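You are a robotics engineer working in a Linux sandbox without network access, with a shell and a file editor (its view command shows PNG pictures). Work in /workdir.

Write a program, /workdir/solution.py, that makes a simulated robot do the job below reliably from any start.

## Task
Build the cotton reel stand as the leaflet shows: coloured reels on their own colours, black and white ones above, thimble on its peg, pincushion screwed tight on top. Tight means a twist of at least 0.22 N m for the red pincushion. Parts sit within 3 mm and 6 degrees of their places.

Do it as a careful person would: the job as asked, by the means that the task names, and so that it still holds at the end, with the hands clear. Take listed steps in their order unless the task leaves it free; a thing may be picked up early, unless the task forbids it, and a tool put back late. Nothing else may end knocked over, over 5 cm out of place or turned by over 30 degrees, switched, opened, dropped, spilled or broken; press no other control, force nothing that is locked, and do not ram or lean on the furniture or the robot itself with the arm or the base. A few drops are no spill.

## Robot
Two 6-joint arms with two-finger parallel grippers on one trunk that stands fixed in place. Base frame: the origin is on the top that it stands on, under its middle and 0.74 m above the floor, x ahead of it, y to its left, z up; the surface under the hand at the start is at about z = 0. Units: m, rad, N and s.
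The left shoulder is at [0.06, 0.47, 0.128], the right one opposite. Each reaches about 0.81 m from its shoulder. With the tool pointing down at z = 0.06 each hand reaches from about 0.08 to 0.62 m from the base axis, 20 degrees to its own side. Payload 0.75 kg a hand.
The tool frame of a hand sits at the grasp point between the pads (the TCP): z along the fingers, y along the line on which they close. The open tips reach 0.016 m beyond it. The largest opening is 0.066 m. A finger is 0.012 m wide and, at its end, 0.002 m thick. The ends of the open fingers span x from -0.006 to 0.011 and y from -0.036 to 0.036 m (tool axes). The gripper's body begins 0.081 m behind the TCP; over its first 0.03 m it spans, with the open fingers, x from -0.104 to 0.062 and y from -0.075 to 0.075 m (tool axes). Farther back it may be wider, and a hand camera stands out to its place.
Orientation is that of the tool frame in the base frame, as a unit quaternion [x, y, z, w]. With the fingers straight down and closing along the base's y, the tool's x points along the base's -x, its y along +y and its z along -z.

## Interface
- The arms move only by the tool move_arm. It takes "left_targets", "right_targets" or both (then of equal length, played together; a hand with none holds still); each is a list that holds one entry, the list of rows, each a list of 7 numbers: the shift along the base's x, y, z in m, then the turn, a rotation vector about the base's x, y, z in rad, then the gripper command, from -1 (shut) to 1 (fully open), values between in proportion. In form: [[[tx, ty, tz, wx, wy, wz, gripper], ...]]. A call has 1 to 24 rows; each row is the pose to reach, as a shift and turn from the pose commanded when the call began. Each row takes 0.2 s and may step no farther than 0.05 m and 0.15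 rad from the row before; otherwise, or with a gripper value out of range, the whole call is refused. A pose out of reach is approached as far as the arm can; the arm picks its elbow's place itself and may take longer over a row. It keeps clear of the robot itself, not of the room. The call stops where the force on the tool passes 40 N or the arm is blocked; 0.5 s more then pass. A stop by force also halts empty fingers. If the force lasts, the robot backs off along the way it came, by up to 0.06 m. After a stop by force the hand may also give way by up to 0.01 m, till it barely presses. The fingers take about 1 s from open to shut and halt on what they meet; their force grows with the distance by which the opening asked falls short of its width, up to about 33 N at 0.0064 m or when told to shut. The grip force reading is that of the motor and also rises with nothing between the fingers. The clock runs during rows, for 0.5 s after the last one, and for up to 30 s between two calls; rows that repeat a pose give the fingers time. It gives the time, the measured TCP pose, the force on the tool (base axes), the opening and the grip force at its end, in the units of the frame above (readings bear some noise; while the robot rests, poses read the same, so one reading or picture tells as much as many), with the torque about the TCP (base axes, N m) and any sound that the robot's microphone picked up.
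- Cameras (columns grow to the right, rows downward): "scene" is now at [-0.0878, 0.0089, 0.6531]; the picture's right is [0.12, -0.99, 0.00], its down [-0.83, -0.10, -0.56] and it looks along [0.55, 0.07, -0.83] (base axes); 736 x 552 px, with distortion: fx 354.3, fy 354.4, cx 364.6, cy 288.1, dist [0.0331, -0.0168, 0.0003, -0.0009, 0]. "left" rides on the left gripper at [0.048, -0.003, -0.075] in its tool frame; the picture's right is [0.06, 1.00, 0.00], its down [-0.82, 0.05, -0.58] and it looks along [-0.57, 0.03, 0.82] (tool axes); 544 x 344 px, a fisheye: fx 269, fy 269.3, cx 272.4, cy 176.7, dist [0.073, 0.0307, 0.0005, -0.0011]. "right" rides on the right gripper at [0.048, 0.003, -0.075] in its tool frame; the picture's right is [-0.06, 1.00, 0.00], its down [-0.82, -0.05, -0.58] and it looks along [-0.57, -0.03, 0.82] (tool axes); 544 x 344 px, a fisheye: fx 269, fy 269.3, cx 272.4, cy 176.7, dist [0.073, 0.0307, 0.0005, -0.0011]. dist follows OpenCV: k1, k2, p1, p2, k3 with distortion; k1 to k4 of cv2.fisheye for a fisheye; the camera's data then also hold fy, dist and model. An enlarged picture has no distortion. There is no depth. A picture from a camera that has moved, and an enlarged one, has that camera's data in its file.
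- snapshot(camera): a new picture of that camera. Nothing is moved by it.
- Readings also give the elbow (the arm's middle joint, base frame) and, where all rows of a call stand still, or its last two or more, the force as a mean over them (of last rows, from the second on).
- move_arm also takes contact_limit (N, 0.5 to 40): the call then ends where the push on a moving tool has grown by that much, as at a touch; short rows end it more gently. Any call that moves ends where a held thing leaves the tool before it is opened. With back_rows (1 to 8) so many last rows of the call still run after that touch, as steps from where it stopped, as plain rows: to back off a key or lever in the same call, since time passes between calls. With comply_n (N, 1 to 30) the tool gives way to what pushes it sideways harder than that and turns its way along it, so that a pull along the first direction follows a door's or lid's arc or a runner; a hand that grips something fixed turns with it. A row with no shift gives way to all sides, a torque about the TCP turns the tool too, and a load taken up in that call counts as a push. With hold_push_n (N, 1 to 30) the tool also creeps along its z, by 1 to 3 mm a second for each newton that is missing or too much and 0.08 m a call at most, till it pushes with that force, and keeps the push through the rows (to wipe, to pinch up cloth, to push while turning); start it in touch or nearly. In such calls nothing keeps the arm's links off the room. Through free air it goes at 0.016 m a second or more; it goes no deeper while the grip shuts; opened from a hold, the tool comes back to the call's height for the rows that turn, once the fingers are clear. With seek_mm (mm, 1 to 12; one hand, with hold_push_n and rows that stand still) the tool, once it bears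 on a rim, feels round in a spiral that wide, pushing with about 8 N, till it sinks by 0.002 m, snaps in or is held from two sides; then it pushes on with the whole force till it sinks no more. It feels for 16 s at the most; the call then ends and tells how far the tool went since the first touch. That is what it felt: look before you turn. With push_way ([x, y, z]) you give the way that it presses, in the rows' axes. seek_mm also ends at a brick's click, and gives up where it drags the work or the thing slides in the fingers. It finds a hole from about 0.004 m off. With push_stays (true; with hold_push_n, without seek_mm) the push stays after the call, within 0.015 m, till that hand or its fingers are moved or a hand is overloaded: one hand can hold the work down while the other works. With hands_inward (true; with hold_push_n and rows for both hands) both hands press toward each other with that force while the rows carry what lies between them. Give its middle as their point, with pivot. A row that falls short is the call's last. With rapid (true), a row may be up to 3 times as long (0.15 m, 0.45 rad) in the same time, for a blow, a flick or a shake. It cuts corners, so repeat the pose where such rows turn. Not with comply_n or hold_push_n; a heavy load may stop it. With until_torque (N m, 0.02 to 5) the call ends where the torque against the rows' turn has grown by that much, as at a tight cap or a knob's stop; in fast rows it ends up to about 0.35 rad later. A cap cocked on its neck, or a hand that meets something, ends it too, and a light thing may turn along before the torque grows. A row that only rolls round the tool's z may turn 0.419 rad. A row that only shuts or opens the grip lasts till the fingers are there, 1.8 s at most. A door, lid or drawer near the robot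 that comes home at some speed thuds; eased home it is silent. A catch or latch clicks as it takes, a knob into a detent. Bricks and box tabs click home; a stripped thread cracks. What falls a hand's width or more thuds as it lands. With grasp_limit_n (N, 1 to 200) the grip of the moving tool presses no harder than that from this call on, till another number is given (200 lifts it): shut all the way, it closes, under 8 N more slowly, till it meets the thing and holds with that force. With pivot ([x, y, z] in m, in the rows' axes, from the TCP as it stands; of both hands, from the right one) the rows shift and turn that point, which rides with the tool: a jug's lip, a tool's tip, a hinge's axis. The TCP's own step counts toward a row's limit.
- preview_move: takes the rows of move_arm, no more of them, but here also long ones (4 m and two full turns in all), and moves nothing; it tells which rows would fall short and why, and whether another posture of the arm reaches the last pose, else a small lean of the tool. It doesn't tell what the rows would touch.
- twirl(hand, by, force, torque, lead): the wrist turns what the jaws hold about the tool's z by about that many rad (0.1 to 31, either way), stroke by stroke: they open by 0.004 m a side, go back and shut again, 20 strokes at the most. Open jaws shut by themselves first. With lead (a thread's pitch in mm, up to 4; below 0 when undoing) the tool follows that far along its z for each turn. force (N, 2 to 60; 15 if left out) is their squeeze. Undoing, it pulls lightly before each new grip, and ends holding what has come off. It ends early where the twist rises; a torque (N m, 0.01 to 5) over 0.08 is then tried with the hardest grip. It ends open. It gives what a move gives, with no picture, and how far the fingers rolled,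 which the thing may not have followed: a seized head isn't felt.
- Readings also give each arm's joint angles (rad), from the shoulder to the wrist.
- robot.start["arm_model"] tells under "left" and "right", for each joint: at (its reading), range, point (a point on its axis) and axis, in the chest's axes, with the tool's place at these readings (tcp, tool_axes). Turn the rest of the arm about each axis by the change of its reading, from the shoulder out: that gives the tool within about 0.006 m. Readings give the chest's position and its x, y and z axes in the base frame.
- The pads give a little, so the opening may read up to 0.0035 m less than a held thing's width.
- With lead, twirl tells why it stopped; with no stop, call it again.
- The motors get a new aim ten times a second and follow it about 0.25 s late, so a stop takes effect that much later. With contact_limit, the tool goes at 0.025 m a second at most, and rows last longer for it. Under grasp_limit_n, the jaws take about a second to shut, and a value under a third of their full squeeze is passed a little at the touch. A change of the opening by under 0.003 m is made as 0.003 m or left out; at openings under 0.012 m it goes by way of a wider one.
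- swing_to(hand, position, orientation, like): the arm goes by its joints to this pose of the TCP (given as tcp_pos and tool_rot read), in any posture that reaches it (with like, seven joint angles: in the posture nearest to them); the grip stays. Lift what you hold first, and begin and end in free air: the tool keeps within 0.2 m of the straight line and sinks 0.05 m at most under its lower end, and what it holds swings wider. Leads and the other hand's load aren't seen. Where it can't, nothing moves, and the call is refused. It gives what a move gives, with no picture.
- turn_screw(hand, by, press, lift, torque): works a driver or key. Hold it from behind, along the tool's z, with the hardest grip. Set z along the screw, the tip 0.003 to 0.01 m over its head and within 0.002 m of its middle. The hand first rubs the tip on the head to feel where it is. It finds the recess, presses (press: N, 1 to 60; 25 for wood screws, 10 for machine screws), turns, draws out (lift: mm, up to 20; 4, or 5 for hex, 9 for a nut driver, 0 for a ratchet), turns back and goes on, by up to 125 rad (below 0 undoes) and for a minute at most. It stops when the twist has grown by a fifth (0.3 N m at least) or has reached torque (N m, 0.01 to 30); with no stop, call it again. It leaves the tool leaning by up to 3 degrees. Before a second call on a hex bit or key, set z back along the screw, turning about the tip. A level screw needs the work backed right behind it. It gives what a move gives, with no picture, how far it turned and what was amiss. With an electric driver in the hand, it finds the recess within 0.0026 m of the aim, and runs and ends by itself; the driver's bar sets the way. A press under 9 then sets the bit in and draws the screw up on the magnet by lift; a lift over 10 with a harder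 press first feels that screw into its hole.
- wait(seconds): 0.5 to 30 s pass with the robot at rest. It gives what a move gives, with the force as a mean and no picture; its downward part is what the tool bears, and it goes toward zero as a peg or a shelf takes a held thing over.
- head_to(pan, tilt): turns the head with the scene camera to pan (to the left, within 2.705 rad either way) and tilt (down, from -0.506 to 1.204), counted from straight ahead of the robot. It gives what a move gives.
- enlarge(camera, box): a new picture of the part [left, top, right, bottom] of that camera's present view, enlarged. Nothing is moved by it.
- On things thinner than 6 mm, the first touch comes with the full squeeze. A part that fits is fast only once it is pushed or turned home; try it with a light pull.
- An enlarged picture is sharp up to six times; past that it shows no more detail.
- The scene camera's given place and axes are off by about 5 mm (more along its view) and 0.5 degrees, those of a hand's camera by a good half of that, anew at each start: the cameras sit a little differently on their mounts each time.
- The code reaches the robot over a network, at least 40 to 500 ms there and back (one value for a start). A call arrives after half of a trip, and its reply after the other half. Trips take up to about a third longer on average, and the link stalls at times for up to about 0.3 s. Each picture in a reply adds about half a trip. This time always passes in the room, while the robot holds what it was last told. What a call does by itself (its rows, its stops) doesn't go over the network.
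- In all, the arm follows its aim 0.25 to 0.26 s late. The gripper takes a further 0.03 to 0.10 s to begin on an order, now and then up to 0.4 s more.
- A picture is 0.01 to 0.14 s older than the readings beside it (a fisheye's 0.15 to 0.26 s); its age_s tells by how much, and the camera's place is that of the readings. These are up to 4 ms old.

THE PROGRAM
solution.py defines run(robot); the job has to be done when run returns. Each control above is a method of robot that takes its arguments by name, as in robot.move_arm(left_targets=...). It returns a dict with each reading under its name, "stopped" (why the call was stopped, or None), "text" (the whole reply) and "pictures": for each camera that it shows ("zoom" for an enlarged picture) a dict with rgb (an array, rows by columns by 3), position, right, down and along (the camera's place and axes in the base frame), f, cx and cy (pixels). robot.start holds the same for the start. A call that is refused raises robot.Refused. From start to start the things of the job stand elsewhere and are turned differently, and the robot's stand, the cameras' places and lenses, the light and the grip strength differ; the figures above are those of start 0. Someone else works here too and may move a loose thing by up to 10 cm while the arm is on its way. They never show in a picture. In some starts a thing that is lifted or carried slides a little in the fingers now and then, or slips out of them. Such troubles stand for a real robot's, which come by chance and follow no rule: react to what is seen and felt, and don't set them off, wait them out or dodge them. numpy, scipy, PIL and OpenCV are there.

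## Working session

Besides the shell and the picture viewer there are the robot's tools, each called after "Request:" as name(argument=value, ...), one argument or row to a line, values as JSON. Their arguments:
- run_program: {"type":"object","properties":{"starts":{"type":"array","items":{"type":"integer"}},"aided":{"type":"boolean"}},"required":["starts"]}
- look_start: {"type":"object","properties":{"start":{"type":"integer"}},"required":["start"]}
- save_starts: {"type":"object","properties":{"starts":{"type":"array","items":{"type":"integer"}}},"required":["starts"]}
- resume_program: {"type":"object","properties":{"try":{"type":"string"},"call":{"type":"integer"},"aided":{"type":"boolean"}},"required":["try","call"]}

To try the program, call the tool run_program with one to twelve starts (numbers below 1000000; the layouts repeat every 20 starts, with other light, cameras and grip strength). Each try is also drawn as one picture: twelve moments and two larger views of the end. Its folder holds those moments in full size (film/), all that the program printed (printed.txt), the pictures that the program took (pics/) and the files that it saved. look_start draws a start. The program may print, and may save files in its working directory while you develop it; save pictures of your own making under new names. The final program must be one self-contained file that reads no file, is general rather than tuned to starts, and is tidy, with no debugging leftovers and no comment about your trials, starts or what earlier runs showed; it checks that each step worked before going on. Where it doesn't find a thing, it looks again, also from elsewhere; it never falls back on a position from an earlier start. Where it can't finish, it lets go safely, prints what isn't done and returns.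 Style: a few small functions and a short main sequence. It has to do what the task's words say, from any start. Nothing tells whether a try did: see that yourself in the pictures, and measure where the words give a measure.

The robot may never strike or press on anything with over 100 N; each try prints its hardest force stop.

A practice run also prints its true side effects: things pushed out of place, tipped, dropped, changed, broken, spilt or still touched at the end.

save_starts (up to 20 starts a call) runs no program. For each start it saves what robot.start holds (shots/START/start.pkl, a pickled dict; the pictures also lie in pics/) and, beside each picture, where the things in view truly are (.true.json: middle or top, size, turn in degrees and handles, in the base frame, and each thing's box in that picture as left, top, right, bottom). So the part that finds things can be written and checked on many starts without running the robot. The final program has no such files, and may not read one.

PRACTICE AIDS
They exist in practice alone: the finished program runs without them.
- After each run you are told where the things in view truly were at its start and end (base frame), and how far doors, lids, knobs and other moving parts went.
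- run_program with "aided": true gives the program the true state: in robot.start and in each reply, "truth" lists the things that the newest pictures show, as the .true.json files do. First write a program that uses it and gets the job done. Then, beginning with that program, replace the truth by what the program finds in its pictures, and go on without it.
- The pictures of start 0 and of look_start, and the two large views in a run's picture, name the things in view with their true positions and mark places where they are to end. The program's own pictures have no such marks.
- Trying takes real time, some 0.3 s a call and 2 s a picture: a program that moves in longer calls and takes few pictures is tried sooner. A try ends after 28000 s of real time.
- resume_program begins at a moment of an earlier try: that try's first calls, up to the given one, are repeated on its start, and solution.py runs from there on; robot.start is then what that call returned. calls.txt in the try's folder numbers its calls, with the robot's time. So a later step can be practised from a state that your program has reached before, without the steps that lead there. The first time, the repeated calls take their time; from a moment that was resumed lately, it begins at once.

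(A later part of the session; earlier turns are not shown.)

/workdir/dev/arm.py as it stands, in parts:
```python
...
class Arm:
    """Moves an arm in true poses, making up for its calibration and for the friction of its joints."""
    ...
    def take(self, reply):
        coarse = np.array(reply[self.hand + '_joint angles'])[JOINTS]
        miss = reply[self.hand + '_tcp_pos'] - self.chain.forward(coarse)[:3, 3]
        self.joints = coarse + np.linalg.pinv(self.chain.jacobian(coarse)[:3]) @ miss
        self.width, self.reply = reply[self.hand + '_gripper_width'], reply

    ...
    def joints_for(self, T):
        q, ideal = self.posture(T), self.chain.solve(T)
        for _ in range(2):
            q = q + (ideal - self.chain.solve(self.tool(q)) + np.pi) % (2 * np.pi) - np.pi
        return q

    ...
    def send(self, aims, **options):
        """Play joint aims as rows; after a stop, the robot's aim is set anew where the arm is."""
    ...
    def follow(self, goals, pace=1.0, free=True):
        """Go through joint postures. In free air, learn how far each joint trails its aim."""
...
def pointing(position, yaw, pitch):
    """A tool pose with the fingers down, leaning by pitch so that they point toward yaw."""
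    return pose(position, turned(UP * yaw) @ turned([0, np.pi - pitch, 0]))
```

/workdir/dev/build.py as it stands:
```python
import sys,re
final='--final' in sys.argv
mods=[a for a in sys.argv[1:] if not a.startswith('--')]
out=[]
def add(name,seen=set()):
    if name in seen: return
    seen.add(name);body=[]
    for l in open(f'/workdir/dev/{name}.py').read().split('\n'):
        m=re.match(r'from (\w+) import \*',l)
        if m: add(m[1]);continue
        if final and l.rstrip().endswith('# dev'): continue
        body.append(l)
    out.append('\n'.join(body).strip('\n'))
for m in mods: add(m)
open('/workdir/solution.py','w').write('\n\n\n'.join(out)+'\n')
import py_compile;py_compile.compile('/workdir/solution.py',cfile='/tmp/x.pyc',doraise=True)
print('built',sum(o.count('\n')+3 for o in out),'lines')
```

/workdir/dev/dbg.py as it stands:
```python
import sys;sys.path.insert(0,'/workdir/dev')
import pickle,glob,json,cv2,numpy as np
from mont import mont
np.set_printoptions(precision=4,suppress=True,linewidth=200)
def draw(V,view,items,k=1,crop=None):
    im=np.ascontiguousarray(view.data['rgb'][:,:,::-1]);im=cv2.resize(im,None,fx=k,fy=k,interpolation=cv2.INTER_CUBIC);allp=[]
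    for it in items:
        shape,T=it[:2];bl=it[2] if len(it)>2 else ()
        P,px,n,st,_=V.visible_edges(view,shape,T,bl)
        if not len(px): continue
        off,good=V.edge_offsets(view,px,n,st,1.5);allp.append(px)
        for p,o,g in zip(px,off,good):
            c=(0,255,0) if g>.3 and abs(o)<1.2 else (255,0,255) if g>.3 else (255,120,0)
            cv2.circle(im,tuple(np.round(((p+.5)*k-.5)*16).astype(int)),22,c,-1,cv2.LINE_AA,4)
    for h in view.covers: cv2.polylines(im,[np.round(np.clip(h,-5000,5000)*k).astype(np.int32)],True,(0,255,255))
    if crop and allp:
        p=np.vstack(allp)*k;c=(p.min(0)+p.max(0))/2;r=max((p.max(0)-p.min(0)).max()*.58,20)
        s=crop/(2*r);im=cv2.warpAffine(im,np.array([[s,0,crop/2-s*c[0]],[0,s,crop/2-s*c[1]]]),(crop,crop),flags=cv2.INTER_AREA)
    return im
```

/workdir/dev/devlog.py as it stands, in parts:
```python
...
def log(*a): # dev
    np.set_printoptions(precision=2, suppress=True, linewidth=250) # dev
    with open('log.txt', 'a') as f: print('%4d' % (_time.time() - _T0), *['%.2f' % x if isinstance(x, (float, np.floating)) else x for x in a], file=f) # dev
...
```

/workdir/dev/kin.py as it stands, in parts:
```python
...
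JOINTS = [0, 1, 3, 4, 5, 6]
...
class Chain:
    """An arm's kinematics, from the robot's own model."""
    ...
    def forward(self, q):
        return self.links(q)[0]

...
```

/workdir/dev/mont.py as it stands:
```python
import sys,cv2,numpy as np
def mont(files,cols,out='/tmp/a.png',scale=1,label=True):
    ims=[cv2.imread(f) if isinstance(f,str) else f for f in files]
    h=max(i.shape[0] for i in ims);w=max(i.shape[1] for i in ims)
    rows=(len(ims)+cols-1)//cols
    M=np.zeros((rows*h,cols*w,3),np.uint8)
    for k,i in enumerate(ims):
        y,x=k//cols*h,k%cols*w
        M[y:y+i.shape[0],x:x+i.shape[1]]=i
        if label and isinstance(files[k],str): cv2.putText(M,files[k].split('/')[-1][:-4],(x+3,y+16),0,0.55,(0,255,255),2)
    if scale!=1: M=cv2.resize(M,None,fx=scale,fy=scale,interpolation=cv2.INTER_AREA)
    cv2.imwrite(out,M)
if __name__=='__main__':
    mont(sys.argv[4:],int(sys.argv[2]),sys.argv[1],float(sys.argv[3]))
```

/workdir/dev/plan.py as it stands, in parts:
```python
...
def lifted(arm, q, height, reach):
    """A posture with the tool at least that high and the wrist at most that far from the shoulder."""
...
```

Request:
run_program(
  starts=[3],
)

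```text
start 3: the program ran to its end; ended at 257 s after 150 calls; force stops 0; side effects: none; picture: runs/008_start3/film.png
truly, at the start (base frame, m): reel stand foot middle [0.306, 0.0, 0.087], turned -90.0 degrees; red cotton reel middle [0.281, 0.175, 0.021], turned -171.0 degrees; orange cotton reel middle [0.364, -0.142, 0.021], turned -3.0 degrees; yellow cotton reel middle [0.422, 0.317, 0.021], turned 108.0 degrees; green cotton reel middle [0.312, 0.374, 0.021], turned -179.0 degrees; teal cotton reel middle [0.462, -0.118, 0.021], turned -52.0 degrees; blue cotton reel middle [0.131, -0.072, 0.021], turned 144.0 degrees; purple cotton reel middle [0.237, 0.403, 0.021], turned 77.0 degrees; pink cotton reel middle [0.107, 0.165, 0.021], turned -46.0 degrees; white cotton reel middle [0.478, 0.103, 0.021], turned -116.0 degrees; black cotton reel middle [0.196, 0.131, 0.021], turned 95.0 degrees; white cotton reel middle [0.107, 0.223, 0.021], turned -172.0 degrees; black cotton reel middle [0.111, 0.328, 0.021], turned 24.0 degrees; silver thimble middle [0.383, 0.164, 0.012], turned 108.0 degrees; long turned pillar middle [0.465, -0.317, 0.034], turned 87.0 degrees; round tier middle [0.182, -0.312, 0.02], turned -94.0 degrees
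truly, at the end (base frame, m): reel stand foot middle [0.305, 0.0, 0.087], turned -90.0 degrees; red cotton reel middle [0.281, 0.175, 0.021], turned -171.0 degrees; orange cotton reel middle [0.364, -0.142, 0.021], turned -3.0 degrees; yellow cotton reel middle [0.325, -0.074, 0.043], turned 142.0 degrees; teal cotton reel middle [0.462, -0.118, 0.021], turned -52.0 degrees; blue cotton reel middle [0.131, -0.072, 0.021], turned 144.0 degrees; pink cotton reel middle [0.107, 0.165, 0.021], turned -46.0 degrees; white cotton reel middle [0.478, 0.103, 0.021], turned -116.0 degrees; black cotton reel middle [0.196, 0.131, 0.021], turned 95.0 degrees; white cotton reel middle [0.107, 0.223, 0.021], turned -172.0 degrees; black cotton reel middle [0.111, 0.328, 0.021], turned 24.0 degrees; silver thimble middle [0.205, 0.001, 0.034], turned 81.0 degrees; long turned pillar middle [0.324, 0.0, 0.056], turned 132.0 degrees; round tier middle [0.182, -0.312, 0.02], turned -94.0 degrees; short turned pillar middle [0.477, -0.264, 0.02], turned -61.0 degrees; brass collar middle [0.488, 0.337, 0.005], turned 68.0 degrees
there is no clear way for the left arm
```

```bash
cd /workdir; cat runs/008_start3/log.txt
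```

```text
  14 survey 18 of 18 foot [326.  -5.   0.   0.   0. -90.] k001
  17  cal left 0.81 [ 3.5  1.9  2.1  0.9 -2.5 -1.4] k002
  19  cal left 0.84 [-0.6  1.3  0.3  0.1 -0.3  0.2] k003
  21  cal left 0.83 [-1.2 -1.   0.1 -0.2 -0.  -0.1] k004
  23  cal left 0.82 [-0.1  0.  -0.5 -0.  -0.  -0. ] k005
  25  cal left 0.78 [-0.1 -0.4 -0.2 -0.  -0.1 -0.1] k006
  27  cal left 0.79 [ 0.3 -0.2 -0.  -0.  -0.  -0. ] k007
  29  cal left 0.83 [ 0.2 -0.1 -0.  -0.  -0.  -0. ] k008
  31  cal left 0.83 [-0.1 -0.1 -0.   0.   0.   0. ] k009
  31  state [ -0.68   0.01   0.7    1.94   0.15   0.47 -17.39  -5.88   8.2   52.5    0.6   -8.13  -2.98  -4.28   1.32   2.84  -2.22   0.47]
  35  cal right 0.82 [ 5.2 -3.3 -2.8 -1.6 -1.6 -1. ] k010
  37  cal right 0.77 [ 2.   2.1  1.4 -0.2  0.2 -0.1] k011
  39  cal right 0.84 [ 0.4 -1.  -0.2 -0.   0.1 -0. ] k012
  41  cal right 0.81 [ 0.1  0.1 -0.   0.  -0.1  0. ] k013
  43  cal right 0.84 [ 0.4  0.2 -0.2  0.1 -0.2  0. ] k014
  45  cal right 0.85 [ 0.5  0.2 -0.1 -0.  -0.1 -0. ] k015
  47  cal right 0.83 [-0.3 -0.1 -0.2 -0.  -0.1 -0. ] k016
  49  cal right 0.83 [ 0.  -0.2  0.   0.   0.  -0. ] k017
  49  state [  0.72   0.67   2.96   4.23   1.15  -0.28  -9.81  -4.43  -5.79  49.98  -4.71 -42.48  -4.24   3.58   0.69   0.99  -8.44  -0.1 ]
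  49 plan thimble {('l', 20): 8, ('l', 10): 7, ('l', 0): 6, ('l', 28): 7, ('l', 36): 4, ('l', 44): 2, ('r', 44): -1} {('l', 20): 7, ('l', 10): 7, ('l', 0): 6, ('l', 28): 6, ('l', 36): 3, ('l', 44): 1, ('r', 20): 7, ('r', 10): 7, ('r', 0): 6, ('r', 28): 6, ('r', 36): 5, ('r', 44): 1}
  53 pick thimble left 20 0.66 [ 0.4  1.4 -0.2 -0.   0.   0. ] k018
  56   at [ 0.   0.2 -0.5 -0.  -0.   0.2]
  56   width 18.20 12.40
  60  watch 0.39 [ 0.1  0.2  0.  -0.  -0.   0. ] k019
  61   load 0.36 [-1.  -0.4  0.6  0.1  0.6 -0. ] sd [0.8 1.3 1.  1.4 1.5 0.1]
  61   stand 0.81 [-0.2 -0.5  0.4 -0.  -0.   0.1] k020
  67   over [ 1.1  1.3  1.1  0.1  0.1 -0.2] [-0.8  3.4 -1.4]
  68   enter [ 0.6 -1.4  5.8 -0.6 -0.2  0.5] [-0.3  0.5  4.9]
  70  watch 0.39 [-0. -0.  0. -0.  0. -0.] k021
  71   load 0.38 [-1.2  0.2  0.7  0.2  1.1 -0.1] sd [0.8 1.3 1.  1.5 1.5 0.1]
  71   stand 0.80 [ 0.  -0.4  0.6 -0.  -0.   0.1] k022
  76   over [ 1.5  0.1 -0.4 -0.1  0.1 -0. ] [ 2.  -4.  -2.5]
  77   enter [-0.3 -0.3  1.8 -0.1 -0.5 -0.1] [ 0.5 -2.7  2. ]
  78   seat [-0.6 -0.4  1.4 -0.1 -0.4 -0.2] [-0.6  0.3  7.2]
  81   check 0.39 [-0.3  0.7 -0.3 -0.  -0.   0. ] k023
  81 plan long pillar {('r', 20): 8, ('r', 10): 7, ('r', 0): 6, ('r', 28): 6, ('r', 36): 5, ('r', 44): 2} {('l', 28): 5, ('l', 36): 6, ('l', 44): 4, ('r', 28): 5, ('r', 36): 6, ('r', 44): 4}
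  85 pick long pillar right 36 0.65 [ 3.4  1.9  0.5  0.1 -0.   0. ] k024
  88   at [ 0.9 -1.1  0.1  0.1 -0.  -0.3]
  89   width 24.70 12.80
  94  watch 0.79 [-0.  -0.1 -0.  -0.  -0.  -0. ] k025
  95   load 0.74 [ 0.9 -0.1 -2.1  0.2 -0.1 -0.2] sd [0.2 0.3 0.2 0.4 0.3 0.1]
  95   stand 0.00 [0. 0. 0. 0. 0. 0.] k026
 101   over [-0.8  1.9  1.1 -0.1 -0.3  0.3] [-2.7 -5.6 -2.2]
 102   enter [ 0.5  0.8  1.7  0.2 -0.   0.2] [2.9 7.7 1.9]
 106   seat [-0.5 -0.3  3.6  0.7 -0.2  0.5] [1.6 1.  3. ]
 109   check 0.00 [0. 0. 0. 0. 0. 0.] k027
 109 plan yellow reel {('l', 20): 8, ('l', 10): 7, ('l', 0): 6, ('l', 28): 6, ('l', 36): 3, ('l', 44): 2} {('l', 28): 4, ('l', 36): 4, ('l', 44): 3, ('r', 20): 9, ('r', 10): 7, ('r', 0): 6, ('r', 28): 8, ('r', 36): 7, ('r', 44): 3}
 113 pick yellow reel left 28 0.67 [ 0.6 -0.4 -2.1 -0.  -0.1 -0. ] k028
 117   at [ 0.2 -0.2  0.7  0.1 -0.1  0.1]
 117   width 29.50 13.50
 126  watch 0.69 [ 0.  -0.   0.  -0.  -0.  -0.1] k029
 126   load 0.62 [ 0.4 -0.9 -1.3 -0.5 -0.1  0.3] sd [0.3 0.2 0.3 0.3 0.4 0.1]
 127   stand 0.68 [-0.7 -0.1 -0.1  0.  -0.   0.1] k030
 132   over [ 1.8  1.  -0.4  0.3 -0.2  0.2] [  4.1 -12.2   0.1]
 134   enter [ 1.2 -0.1  4.1 -0.4 -0.3  0.2] [  3.9 -13.   -0.2]
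 136  watch 0.64 [-0.  0. -0. -0. -0.  0.] k031
 137   load 0.62 [-0.2  0.5 -0.6 -0.1 -0.3  0.1] sd [0.3 0.2 0.3 0.3 0.4 0.1]
 137   stand 0.67 [-0.5 -0.1  0.1  0.  -0.1  0. ] k032
 143   over [ 0.4 -1.   7.  -0.9 -0.4 -0. ] [  5.2 -15.    1. ]
 145   enter [ 0.3  0.4  2.6 -0.2 -0.5 -0.1] [0.2 4.6 0.7]
 147   seat [ 1.2  0.5  3.7 -0.5 -0.   0.2] [-0.3 -0.9  2.3]
 150   check 0.70 [ 2.   0.2 -1.6  0.  -0.  -0. ] k033
 150 plan green reel {('l', 20): 7, ('l', 10): 7, ('l', 0): 6, ('l', 28): 6, ('l', 36): 3, ('l', 44): 2} {('l', 36): 2, ('l', 44): 3, ('r', 20): 8, ('r', 10): 6, ('r', 0): 6, ('r', 28): 7, ('r', 36): 4, ('r', 44): 3}
 151 TROUBLE there is no clear way for the left arm
```

```bash
cd /workdir; cat > dev/x_servo.py <<'E'
from plan import *
import pickle
def run(robot):
    A=[Arm(robot,h) for h in ('left','right')];rng=np.random.default_rng(0);L=[]
    for a in A:
        a.follow([lifted(a,a.joints,.26,.57),a.joints_for(pointing([.3,a.chain.shoulder[1],.28],0,.25))])
    for a,s in zip(A,(1,-1)):
        def rec(tag): L.append((a.hand,tag,a.aim.copy(),a.joints.copy(),np.array(a.reply[a.hand+'_joint angles'])[JOINTS],a.reply['time_s'],a.reply[a.hand+'_force']))
        def go(q,n=1,hold=1,tag=''):
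            a.send(list(np.linspace(a.aim,q,n+1)[1:])+[q]*hold);rec(tag)
        for r,z,p in ((.42,.13,.35),(.62,.15,.5)):
            az=-s*.15 if s>0 else .45
            q0=a.joints_for(pointing(a.chain.shoulder*[1,1,0]+[r*np.cos(az),r*np.sin(az),z],az,p))
            a.follow([q0]);rec('long')
            for i in range(2): a.take(robot.wait(seconds=1.5));rec('wait')
            base=a.aim.copy()
            for x in [*range(4,25,4),*range(20,-25,-4),*range(-20,5,4)]: go(base+x*1e-3,tag='ramp')
            for i in range(24):
                go(base+rng.uniform(-.028,.028,6),n=1+3*(i%2),tag='rand%d'%(i%2))
                if i%4==0: a.take(robot.wait(seconds=1.5));rec('wait')
        a.follow([a.joints_for(pointing([.3,a.chain.shoulder[1],.28],0,.25))])
    pickle.dump((robot.start,L),open('log.pkl','wb'))
E
python3 dev/build.py x_servo
```

```text
built 889 lines
```

Request:
run_program(
  starts=[3],
)

```text
start 3: the program ran to its end; ended at 378 s after 236 calls; force stops 0; side effects: none; picture: runs/009_start3/film.png
truly, at the start (base frame, m): reel stand foot middle [0.306, 0.0, 0.087], turned -90.0 degrees; red cotton reel middle [0.281, 0.175, 0.021], turned -171.0 degrees; orange cotton reel middle [0.364, -0.142, 0.021], turned -3.0 degrees; yellow cotton reel middle [0.422, 0.317, 0.021], turned 108.0 degrees; green cotton reel middle [0.312, 0.374, 0.021], turned -179.0 degrees; teal cotton reel middle [0.462, -0.118, 0.021], turned -52.0 degrees; blue cotton reel middle [0.131, -0.072, 0.021], turned 144.0 degrees; purple cotton reel middle [0.237, 0.403, 0.021], turned 77.0 degrees; pink cotton reel middle [0.107, 0.165, 0.021], turned -46.0 degrees; white cotton reel middle [0.478, 0.103, 0.021], turned -116.0 degrees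; black cotton reel middle [0.196, 0.131, 0.021], turned 95.0 degrees; white cotton reel middle [0.107, 0.223, 0.021], turned -172.0 degrees; black cotton reel middle [0.111, 0.328, 0.021], turned 24.0 degrees; silver thimble middle [0.383, 0.164, 0.012], turned 108.0 degrees; long turned pillar middle [0.465, -0.317, 0.034], turned 87.0 degrees; round tier middle [0.182, -0.312, 0.02], turned -94.0 degrees
truly, at the end (base frame, m): reel stand foot middle [0.306, 0.0, 0.087], turned -90.0 degrees; red cotton reel middle [0.281, 0.175, 0.021], turned -171.0 degrees; orange cotton reel middle [0.364, -0.142, 0.021], turned -3.0 degrees; yellow cotton reel middle [0.422, 0.317, 0.021], turned 108.0 degrees; green cotton reel middle [0.312, 0.374, 0.021], turned -179.0 degrees; teal cotton reel middle [0.462, -0.118, 0.021], turned -52.0 degrees; blue cotton reel middle [0.131, -0.072, 0.021], turned 144.0 degrees; purple cotton reel middle [0.237, 0.403, 0.021], turned 77.0 degrees; pink cotton reel middle [0.107, 0.165, 0.021], turned -46.0 degrees; white cotton reel middle [0.478, 0.103, 0.021], turned -116.0 degrees; black cotton reel middle [0.196, 0.131, 0.021], turned 95.0 degrees; white cotton reel middle [0.107, 0.223, 0.021], turned -172.0 degrees; black cotton reel middle [0.111, 0.328, 0.021], turned 24.0 degrees; silver thimble middle [0.383, 0.164, 0.012], turned 108.0 degrees; long turned pillar middle [0.465, -0.317, 0.034], turned 87.0 degrees; round tier middle [0.182, -0.312, 0.02], turned -94.0 degrees
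```

```bash
cd /workdir; python3 -c "import matplotlib; print(matplotlib.__version__)"; cat > dev/plot.py <<'E'
import cv2,numpy as np
def plot(series,w=310,h=260,xl=None,yl=None,title=''):
    im=np.full((h,w,3),255,np.uint8);allp=np.vstack([s[0] for s in series])
    xl=xl or (allp[:,0].min(),allp[:,0].max());yl=yl or (allp[:,1].min(),allp[:,1].max())
    f=lambda p:(int(20+(p[0]-xl[0])/(xl[1]-xl[0]+1e-9)*(w-30)),int(h-15-(p[1]-yl[0])/(yl[1]-yl[0]+1e-9)*(h-30)))
    for y in range(int(yl[0]//5*5),int(yl[1])+1,5): cv2.line(im,f((xl[0],y)),f((xl[1],y)),(225,)*3 if y else (150,)*3)
    cv2.line(im,f((0,yl[0])),f((0,yl[1])),(150,)*3)
    for p,c,line in series:
        for i,a in enumerate(p):
            cv2.circle(im,f(a),2,c,-1)
            if line and i: cv2.line(im,f(p[i-1]),f(a),c)
    cv2.putText(im,title,(5,12),0,.4,(0,0,0));return im
E
python3 - <<'E'
import sys;sys.path.insert(0,'/workdir/dev')
from dbg import *
from plot import plot
st,L=pickle.load(open('/workdir/runs/009_start3/log.pkl','rb'))
idx=[i for i,l in enumerate(L) if l[1]=='long']+[len(L)];ims=[]
np.set_printoptions(precision=1)
for a,b in zip(idx,idx[1:]):
    S=L[a:b];A=np.array([l[2] for l in S])*1e3;Q=np.array([l[3] for l in S])*1e3;tag=np.array([l[1] for l in S]);dq=np.r_[np.zeros((1,6)),np.diff(Q,axis=0)]
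    print('wait creep',np.abs(dq[tag=='wait']).mean(0),np.abs(dq[tag=='wait']).max(0))
    for j in range(6):
        ims.append(plot([(np.c_[dq[tag==t,j],(A-Q)[tag==t,j]],c,False) for t,c in (('ramp',(255,0,0)),('rand0',(0,0,255)),('rand1',(0,160,0)))],xl=(-30,30),yl=(-25,25),title=f'{S[0][0]} j{j} lead vs dq'))
mont(ims,6,'/tmp/m.png')
E
```

```text
wait creep [0.5 0.5 1.4 0.3 0.6 0. ] [1.6 1.1 3.7 1.8 1.  0. ]
wait creep [0.2 0.9 1.7 1.  1.2 0.9] [0.5 1.6 2.9 4.9 3.5 4. ]
wait creep [0.4 0.7 1.6 1.2 0.4 0.6] [0.7 1.4 3.2 6.8 0.9 3. ]
wait creep [0.2 1.  1.5 1.  0.8 0. ] [0.3 3.7 5.  5.  1.9 0. ]Traceback (most recent call last):
  File "<string>", line 1, in <module>
    import matplotlib; print(matplotlib.__version__)
    ^^^^^^^^^^^^^^^^^
ModuleNotFoundError: No module named 'matplotlib'
```

View /tmp/m.png

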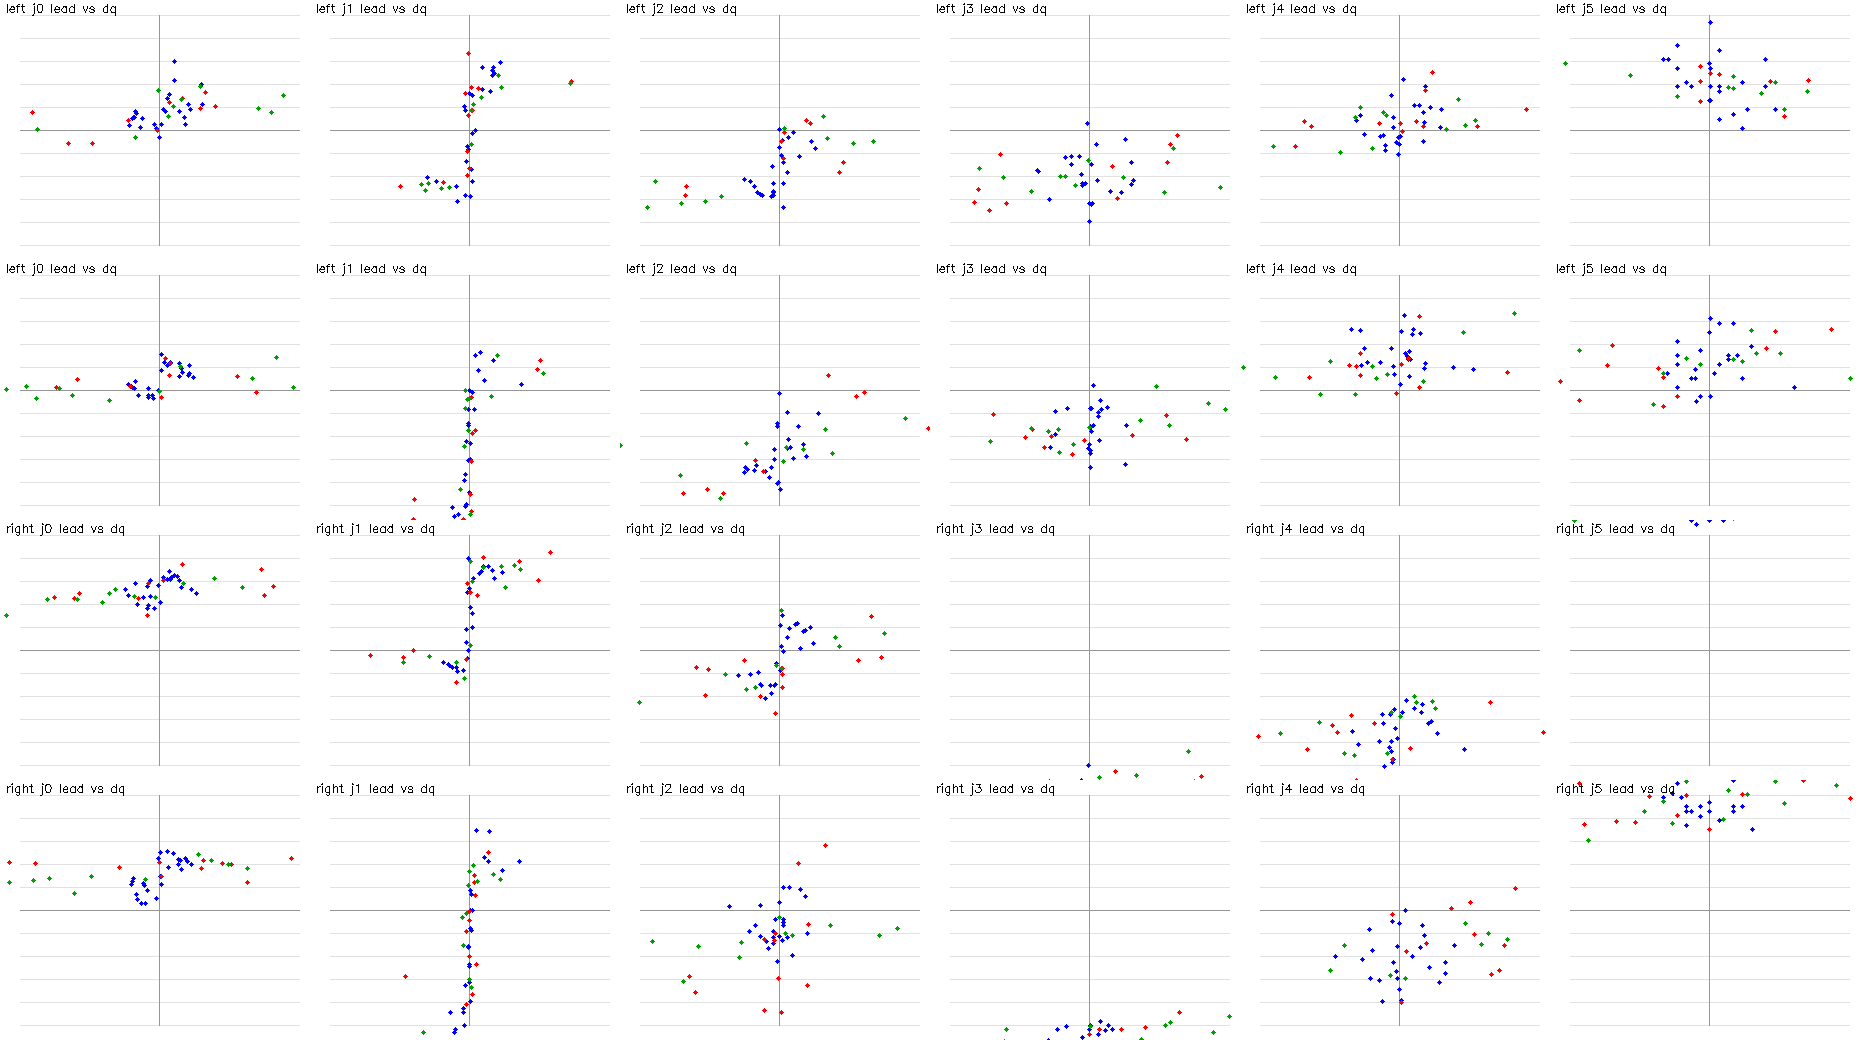

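```bash
cd /workdir; python3 - <<'E'
import sys;sys.path.insert(0,'/workdir/dev')
from dbg import *
from plot import plot
st,L=pickle.load(open('/workdir/runs/009_start3/log.pkl','rb'))
idx=[i for i,l in enumerate(L) if l[1]=='long']+[len(L)];ims=[]
np.set_printoptions(precision=1)
for a,b in zip(idx,idx[1:]):
    S=L[a:b][:29];A=np.array([l[2] for l in S])*1e3;Q=np.array([l[3] for l in S])*1e3;R=np.array([l[4] for l in S])*1e3;t=np.arange(len(S))
    print((A[0]-Q[0]), Q[0])
    for j in range(6):
        m=np.median(A[:,j]-Q[:,j])
        ims.append(plot([(np.c_[t,A[:,j]-A[0,j]],(255,0,0),True),(np.c_[t,Q[:,j]-A[0,j]+m],(0,0,255),True),(np.c_[t,R[:,j]-A[0,j]+m],(0,160,0),False)],yl=(-28,28),title=f'{S[0][0]} j{j}'))
mont(ims,6,'/tmp/m.png')
E
sed -n 1,12p runs/009_start3/calls.txt | cut -c1-400
```

```text
[ 14.   18.1 -19.2 -12.9   6.6  19.4] [ 156.9   38.  1917.     3.   834.6    5. ]
[  3.6   7.2 -25.3 -13.   12.5  11.6] [ 152.3  639.   983.7    0.1 1046.7    7. ]
[ 14.8  15.8   6.9 -31.3 -20.6  36.3] [ 455.8   32.2 1930.7   11.9  840.7  -14. ]
[  2.9  19.2 -21.9 -29.2  -6.   25.4] [ 454.   624.5  986.9   -2.  1038.    10. ]
1 2.1 s move_arm
2 6.0 s move_arm
3 8.3 s move_arm
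4 10.7 s wait
5 13.0 s wait
6 14.3 s move_arm
7 15.6 s move_arm
8 16.9 s move_arm
9 18.3 s move_arm
10 19.5 s move_arm
11 20.8 s move_arm
12 22.1 s move_arm
```

View /tmp/m.png

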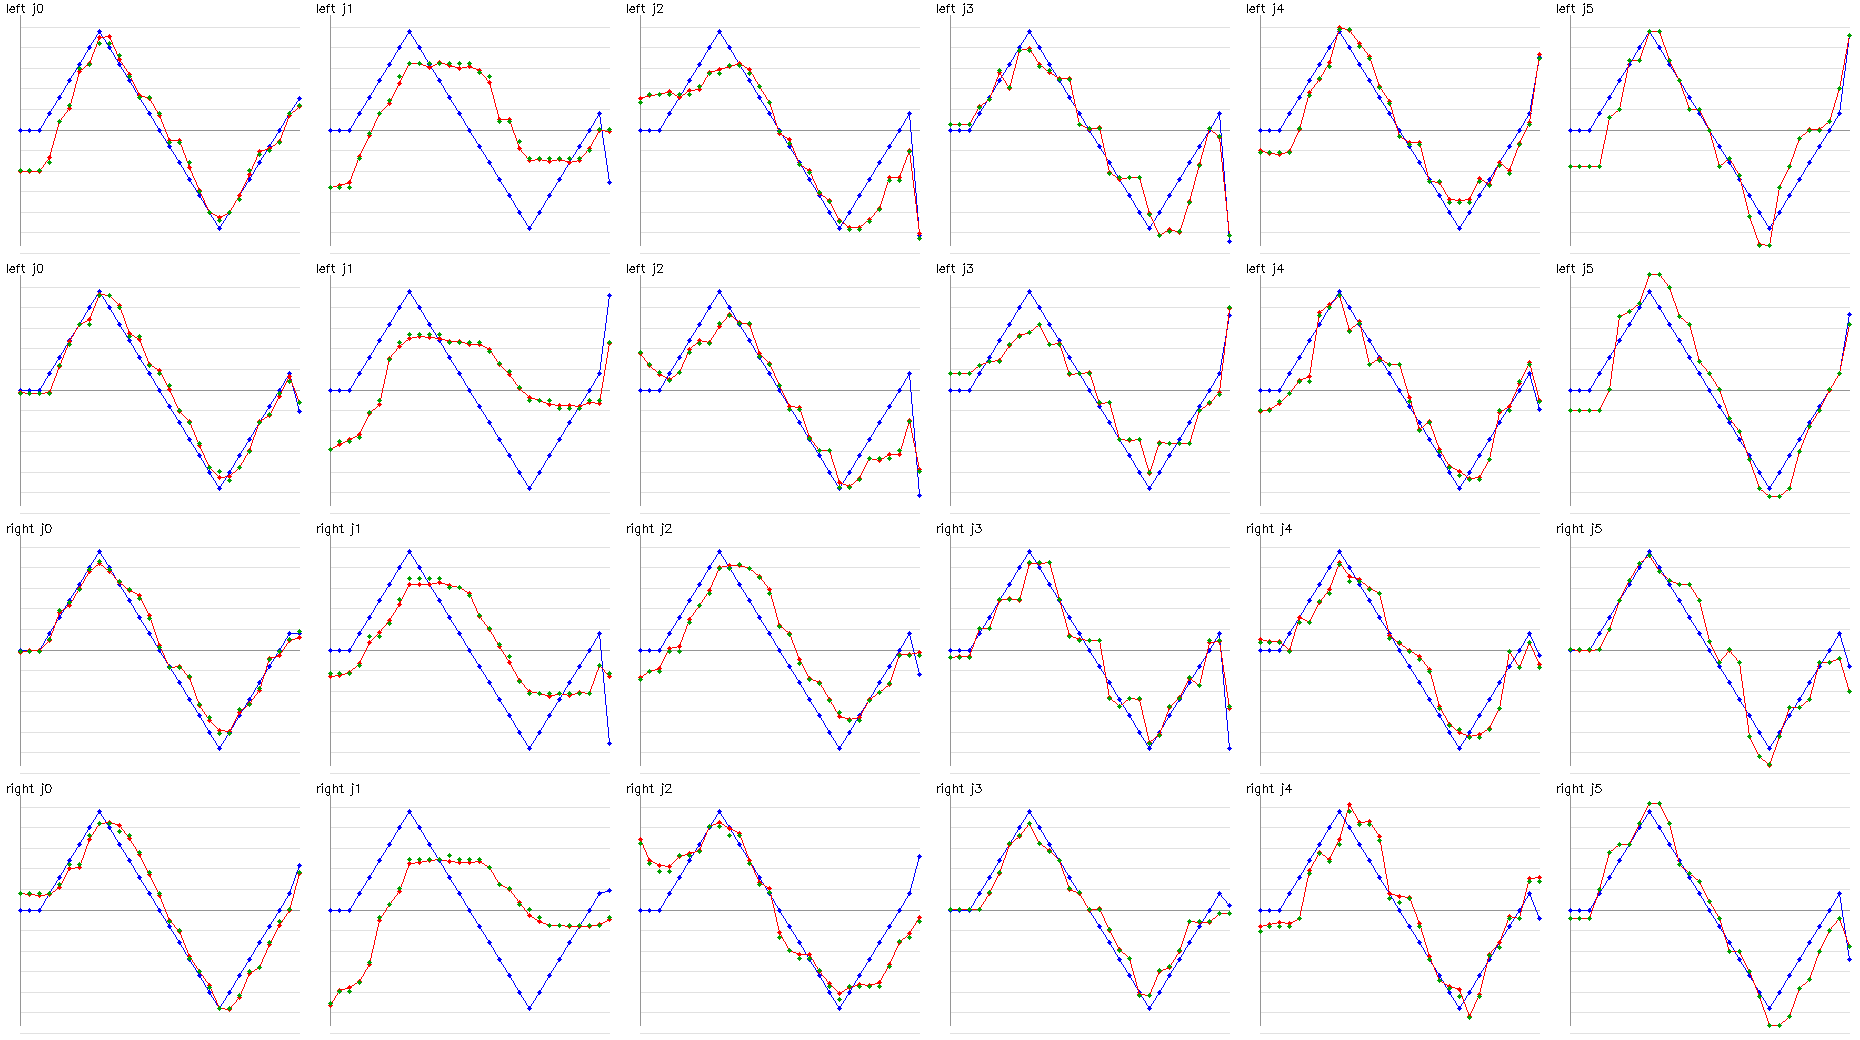

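```bash
cd /workdir; cat > dev/x_servo.py <<'E'
from plan import *
import pickle
def run(robot):
    A=[Arm(robot,h) for h in ('left','right')];rng=np.random.default_rng(0);L=[]
    for a in A:
        a.follow([lifted(a,a.joints,.26,.57),a.joints_for(pointing([.3,a.chain.shoulder[1],.28],0,.25))])
    a=A[0]
    def rec(tag): L.append((tag,a.aim.copy(),a.joints.copy(),np.array(a.reply[a.hand+'_joint angles'])[JOINTS],np.array(a.reply[a.hand+'_tcp_pos']),a.reply['time_s'],a.reply[a.hand+'_force']))
    def go(q,n=1,hold=1,tag='',**kw):
        a.send(list(np.linspace(a.aim,q,n+1)[1:])+[q]*hold,**kw);rec(tag)
    q0=a.joints_for(pointing([.55,.4,.15],-.15,.35));a.follow([q0]);base=a.aim.copy();d=np.array([1,1,-1,1,1,1])*.05
    for i in range(8): go(base,tag='zero')
    for i in range(8): go(base+1e-5*(i%2),tag='tiny')
    for i in range(8): go(base+rng.normal(0,5e-4,6),tag='small')
    for tag,n,hold in (('fast',1,1),('hold',1,6),('slow',8,1)):
        for i in range(7): go(base-d,tag='away');go(base,n,hold,tag)
    for i in range(7):
        a.send([base-d]*2+list(np.linspace(base-d,base,4))+[base]);rec('inone')
    for i in range(14): go(base-d,tag='away');go(base+i*np.sign(d)*.0007,3,1,'scan')
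    pickle.dump((robot.start,L),open('log.pkl','wb'))
    print(a.reply['text'])
E
python3 dev/build.py x_servo
```

```text
built 888 lines
```

Request:
run_program(
  starts=[3],
)

```text
start 3: the program ran to its end; ended at 168 s after 104 calls; force stops 0; side effects: none; picture: runs/010_start3/film.png
truly, at the start (base frame, m): reel stand foot middle [0.306, 0.0, 0.087], turned -90.0 degrees; red cotton reel middle [0.281, 0.175, 0.021], turned -171.0 degrees; orange cotton reel middle [0.364, -0.142, 0.021], turned -3.0 degrees; yellow cotton reel middle [0.422, 0.317, 0.021], turned 108.0 degrees; green cotton reel middle [0.312, 0.374, 0.021], turned -179.0 degrees; teal cotton reel middle [0.462, -0.118, 0.021], turned -52.0 degrees; blue cotton reel middle [0.131, -0.072, 0.021], turned 144.0 degrees; purple cotton reel middle [0.237, 0.403, 0.021], turned 77.0 degrees; pink cotton reel middle [0.107, 0.165, 0.021], turned -46.0 degrees; white cotton reel middle [0.478, 0.103, 0.021], turned -116.0 degrees; black cotton reel middle [0.196, 0.131, 0.021], turned 95.0 degrees; white cotton reel middle [0.107, 0.223, 0.021], turned -172.0 degrees; black cotton reel middle [0.111, 0.328, 0.021], turned 24.0 degrees; silver thimble middle [0.383, 0.164, 0.012], turned 108.0 degrees; long turned pillar middle [0.465, -0.317, 0.034], turned 87.0 degrees; round tier middle [0.182, -0.312, 0.02], turned -94.0 degrees
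truly, at the end (base frame, m): reel stand foot middle [0.306, 0.0, 0.087], turned -90.0 degrees; red cotton reel middle [0.281, 0.175, 0.021], turned -171.0 degrees; orange cotton reel middle [0.364, -0.142, 0.021], turned -3.0 degrees; yellow cotton reel middle [0.422, 0.317, 0.021], turned 108.0 degrees; green cotton reel middle [0.312, 0.374, 0.021], turned -179.0 degrees; teal cotton reel middle [0.462, -0.118, 0.021], turned -52.0 degrees; blue cotton reel middle [0.131, -0.072, 0.021], turned 144.0 degrees; purple cotton reel middle [0.237, 0.403, 0.021], turned 77.0 degrees; pink cotton reel middle [0.107, 0.165, 0.021], turned -46.0 degrees; white cotton reel middle [0.478, 0.103, 0.021], turned -116.0 degrees; black cotton reel middle [0.196, 0.131, 0.021], turned 95.0 degrees; white cotton reel middle [0.107, 0.223, 0.021], turned -172.0 degrees; black cotton reel middle [0.111, 0.328, 0.021], turned 24.0 degrees; silver thimble middle [0.383, 0.164, 0.012], turned 108.0 degrees; long turned pillar middle [0.465, -0.317, 0.034], turned 87.0 degrees; round tier middle [0.182, -0.312, 0.02], turned -94.0 degrees
time_s: 167.5
left_tcp_pos: [0.548, 0.3862, 0.1386]
left_tool_rot: [0.073, 0.983, -0.02, 0.165]
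left_force: [-6.1, 0.6, -1.3]
left_torque: [0.06, -0.09, 0.02]
left_gripper_width: 0.066
left_finger_force: 0.1
left_joint angles: [0.166, 0.274, 0.0, 1.543, 0.009, 0.991, 0.016]
left_elbow: [0.197, 0.4471, 0.4009]
right_tcp_pos: [0.2979, -0.4715, 0.2871]
right_tool_rot: [-0.002, 0.991, 0.006, 0.131]
right_force: [0.2, 0.9, -0.8]
right_torque: [-0.01, -0.04, -0.01]
right_gripper_width: 0.066
right_finger_force: 0.1
right_joint angles: [-0.021, -0.552, 0.0, 1.902, 0.017, 1.531, -0.023]
right_elbow: [-0.0461, -0.4679, 0.415]
left joints allow a turn about the tool's z of: [2.967, -2.967]
chest position: [0.0001, 0.0001, 0.128]
chest axes: [[1.0, 0.0, 0.0], [0.0, 1.0, 0.0], [0.0, 0.0, 1.0]]
head pan, tilt: [0.061, 0.993]
```

```bash
cd /workdir; python3 - <<'E'
import sys;sys.path.insert(0,'/workdir/dev')
from dbg import *
from arm import *
st,L=pickle.load(open('/workdir/runs/010_start3/log.pkl','rb'));c=Chain(st,'left')
np.set_printoptions(precision=1)
for l in L:
    if l[0]!='away': print(l[0],((l[1]-l[2])*1e3),(l[4]-c.forward(l[1])[:3,3])*1e3)
E
```

```text
zero [  9.9   9.2 -18.4 -11.2   2.4  15.8] [-3.9  3.7 -1.9]
zero [ 10.    8.8 -17.4 -11.1   2.5  15.8] [-3.6  3.7 -1.7]
zero [ 10.    8.6 -17.  -11.1   2.9  15.8] [-3.4  3.7 -1.6]
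zero [  9.9   8.1 -15.9 -11.2   2.5  15.8] [-3.2  3.6 -1.5]
zero [  9.9   8.4 -16.5 -11.2   3.9  15.8] [-3.1  3.6 -1.5]
zero [  9.6   8.2 -16.  -11.3   3.9  15.8] [-3.   3.4 -1.4]
zero [  9.6   8.  -15.8 -11.3   4.2  15.8] [-2.9  3.4 -1.4]
zero [  9.7   7.3 -14.8 -11.2   3.7  15.8] [-2.7  3.4 -1.4]
tiny [  9.5   7.1 -14.5 -11.3   4.   15.8] [-2.6  3.3 -1.4]
tiny [  9.6   7.  -14.3 -11.3   4.2  15.8] [-2.5  3.3 -1.4]
tiny [  9.6   6.6 -14.2 -11.3   4.5  15.8] [-2.4  3.3 -1.5]
tiny [  9.4   6.6 -14.1 -11.3   4.5  15.8] [-2.4  3.2 -1.5]
tiny [  9.4   6.2 -13.6 -11.3   4.3  15.8] [-2.3  3.2 -1.5]
tiny [  9.5   5.8 -13.4 -11.3   4.5  15.8] [-2.2  3.2 -1.6]
tiny [  9.3   5.5 -12.8 -11.4   3.7  15.8] [-2.2  3.1 -1.6]
tiny [  9.3   5.3 -12.6 -11.4   3.9  15.8] [-2.1  3.1 -1.6]
small [  9.4   5.  -12.  -11.3   3.9  16. ] [-2.   3.1 -1.6]
small [  9.8   5.4 -12.5 -12.    4.1  15.8] [-2.1  3.2 -1.5]
small [  8.    5.  -12.7 -11.8   4.1  15.6] [-2.2  2.4 -1.8]
small [  8.1   5.5 -11.6 -10.5   3.7  13.9] [-2.   2.6 -1.2]
small [  6.2   4.5 -11.5 -12.    3.6  11.9] [-2.2  1.5 -1.6]
small [  5.3   4.2 -11.  -11.3   4.1  11.9] [-2.   1.1 -1.6]
small [  5.3   4.  -10.5 -10.8   3.5  12.5] [-2.   1.2 -1.6]
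small [  6.3   3.9  -9.9 -11.7   4.2  12.8] [-1.6  1.5 -1.3]
fast [ 0.1  3.7 -7.7 -3.1 -0.3  3.8] [-2.1 -0.1 -0.9]
fast [-2.   1.9 -7.6 -1.1 -0.4  3.8] [-2.2 -0.8 -1.8]
fast [  0.8   8.3 -17.5  -3.2  11.3   6.8] [-2.5  0.3 -1.4]
fast [ -0.7   9.5 -22.2  -3.3  12.5   6.8] [-3.6 -0.3 -2.4]
fast [  3.    9.2 -15.8  -3.1   4.2   6.8] [-3.2  1.5 -0.8]
fast [  1.7   8.5 -17.2  -5.9   9.8  10.8] [-2.7  0.3 -1.3]
fast [  2.4   8.2 -19.3  -4.3  12.1   6.8] [-2.7  0.9 -2. ]
hold [ -1.3   3.9 -10.   -5.9   3.4   8.8] [-2.2 -1.3 -1.4]
hold [  1.1   7.  -15.5  -3.1   9.8  10.8] [-2.2  0.4 -1.4]
hold [ -1.5   7.5 -20.8  -3.   12.4   4.8] [-3.3 -0.7 -2.9]
hold [ -1.6   4.9 -11.4   1.    5.1   1.8] [-2.1 -0.3 -1.3]
hold [  2.8   4.6 -10.3  -4.2   0.3   4.8] [-2.5  1.1 -1.4]
hold [  1.1   4.  -11.5  -6.1   1.7   4.8] [-2.7 -0.  -2. ]
hold [  0.8   7.1 -15.9  -6.2   5.5   6.8] [-3.2 -0.1 -1.8]
slow [  7.3   8.2 -15.6  -6.    5.6   8.8] [-2.6  3.1 -1.1]
slow [  4.2  10.1 -20.9  -3.4  12.5   6.8] [-2.9  2.  -1.6]
slow [  4.4   8.4 -19.   -6.3   6.9   8.8] [-3.5  1.7 -2.2]
slow [  6.5   4.9 -13.9  -6.3   4.5  15.8] [-2.4  2.6 -2.2]
slow [  6.9   4.4 -10.7  -8.2   0.1  13.8] [-2.4  2.5 -1.6]
slow [  5.7   4.9 -12.2  -4.6   2.3   6.8] [-2.4  2.5 -1.8]
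slow [  5.6   6.7 -15.2  -5.9   3.1   6.8] [-3.1  2.3 -1.9]
inone [  7.    8.2 -17.4  -6.1   7.8  15.8] [-2.7  2.9 -1.6]
inone [  2.8   6.2 -11.9  -1.2   0.    4.8] [-2.9  1.7 -1.2]
inone [  6.2   6.3 -15.8  -3.4   4.8  11.8] [-2.8  3.  -2.2]
inone [  0.8   7.5 -19.3  -8.2   9.    4.8] [-3.5 -0.4 -2.6]
inone [  2.6   5.1 -12.5  -9.3   2.   10.8] [-2.9  0.2 -1.8]
inone [  3.2   4.3 -12.1  -3.1   5.6   4.8] [-1.9  1.4 -1.8]
inone [ 2.8  3.1 -7.8 -3.2 -0.8  8.8] [-2.   1.2 -1.3]
scan [  0.4   3.4 -11.9   0.7   4.3   1.8] [-2.2  0.7 -2.3]
scan [  5.6   6.8 -13.8  -8.5   6.4  16.5] [-2.2  1.8 -1.2]
scan [  0.7   9.1 -17.6  -8.    8.5  10.2] [-3.2 -0.5 -1.2]
scan [  2.9  10.  -16.8  -2.1   5.7   8.9] [-3.2  1.6 -0.7]
scan [  2.7   9.1 -18.2  -5.4   8.9   6.6] [-3.1  1.  -1.4]
scan [  5.8   6.  -16.1  -7.9   6.9   8.3] [-2.7  2.  -2.3]
scan [  4.4   4.  -16.   -4.8  11.8   8. ] [-1.7  1.7 -3. ]
scan [  3.8   8.  -16.4  -4.6   7.6   8.7] [-2.7  1.6 -1.4]
scan [  3.5   5.7 -13.8  -0.5   6.6   3.4] [-2.1  2.  -1.7]
scan [  2.8   9.6 -16.9  -4.7   6.9   6.1] [-3.1  1.1 -0.8]
scan [  2.6   8.8 -19.6  -2.3   8.7   4.8] [-3.4  1.5 -2.1]
scan [  0.8   9.5 -18.9  -0.4   6.4   2.5] [-3.7  1.  -1.6]
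scan [  3.2  12.8 -20.3  -3.1   4.6  12.2] [-4.3  1.8 -0.6]
scan [  3.8   6.7 -17.7  -6.5   6.9   6.9] [-3.2  1.4 -2.5]
```

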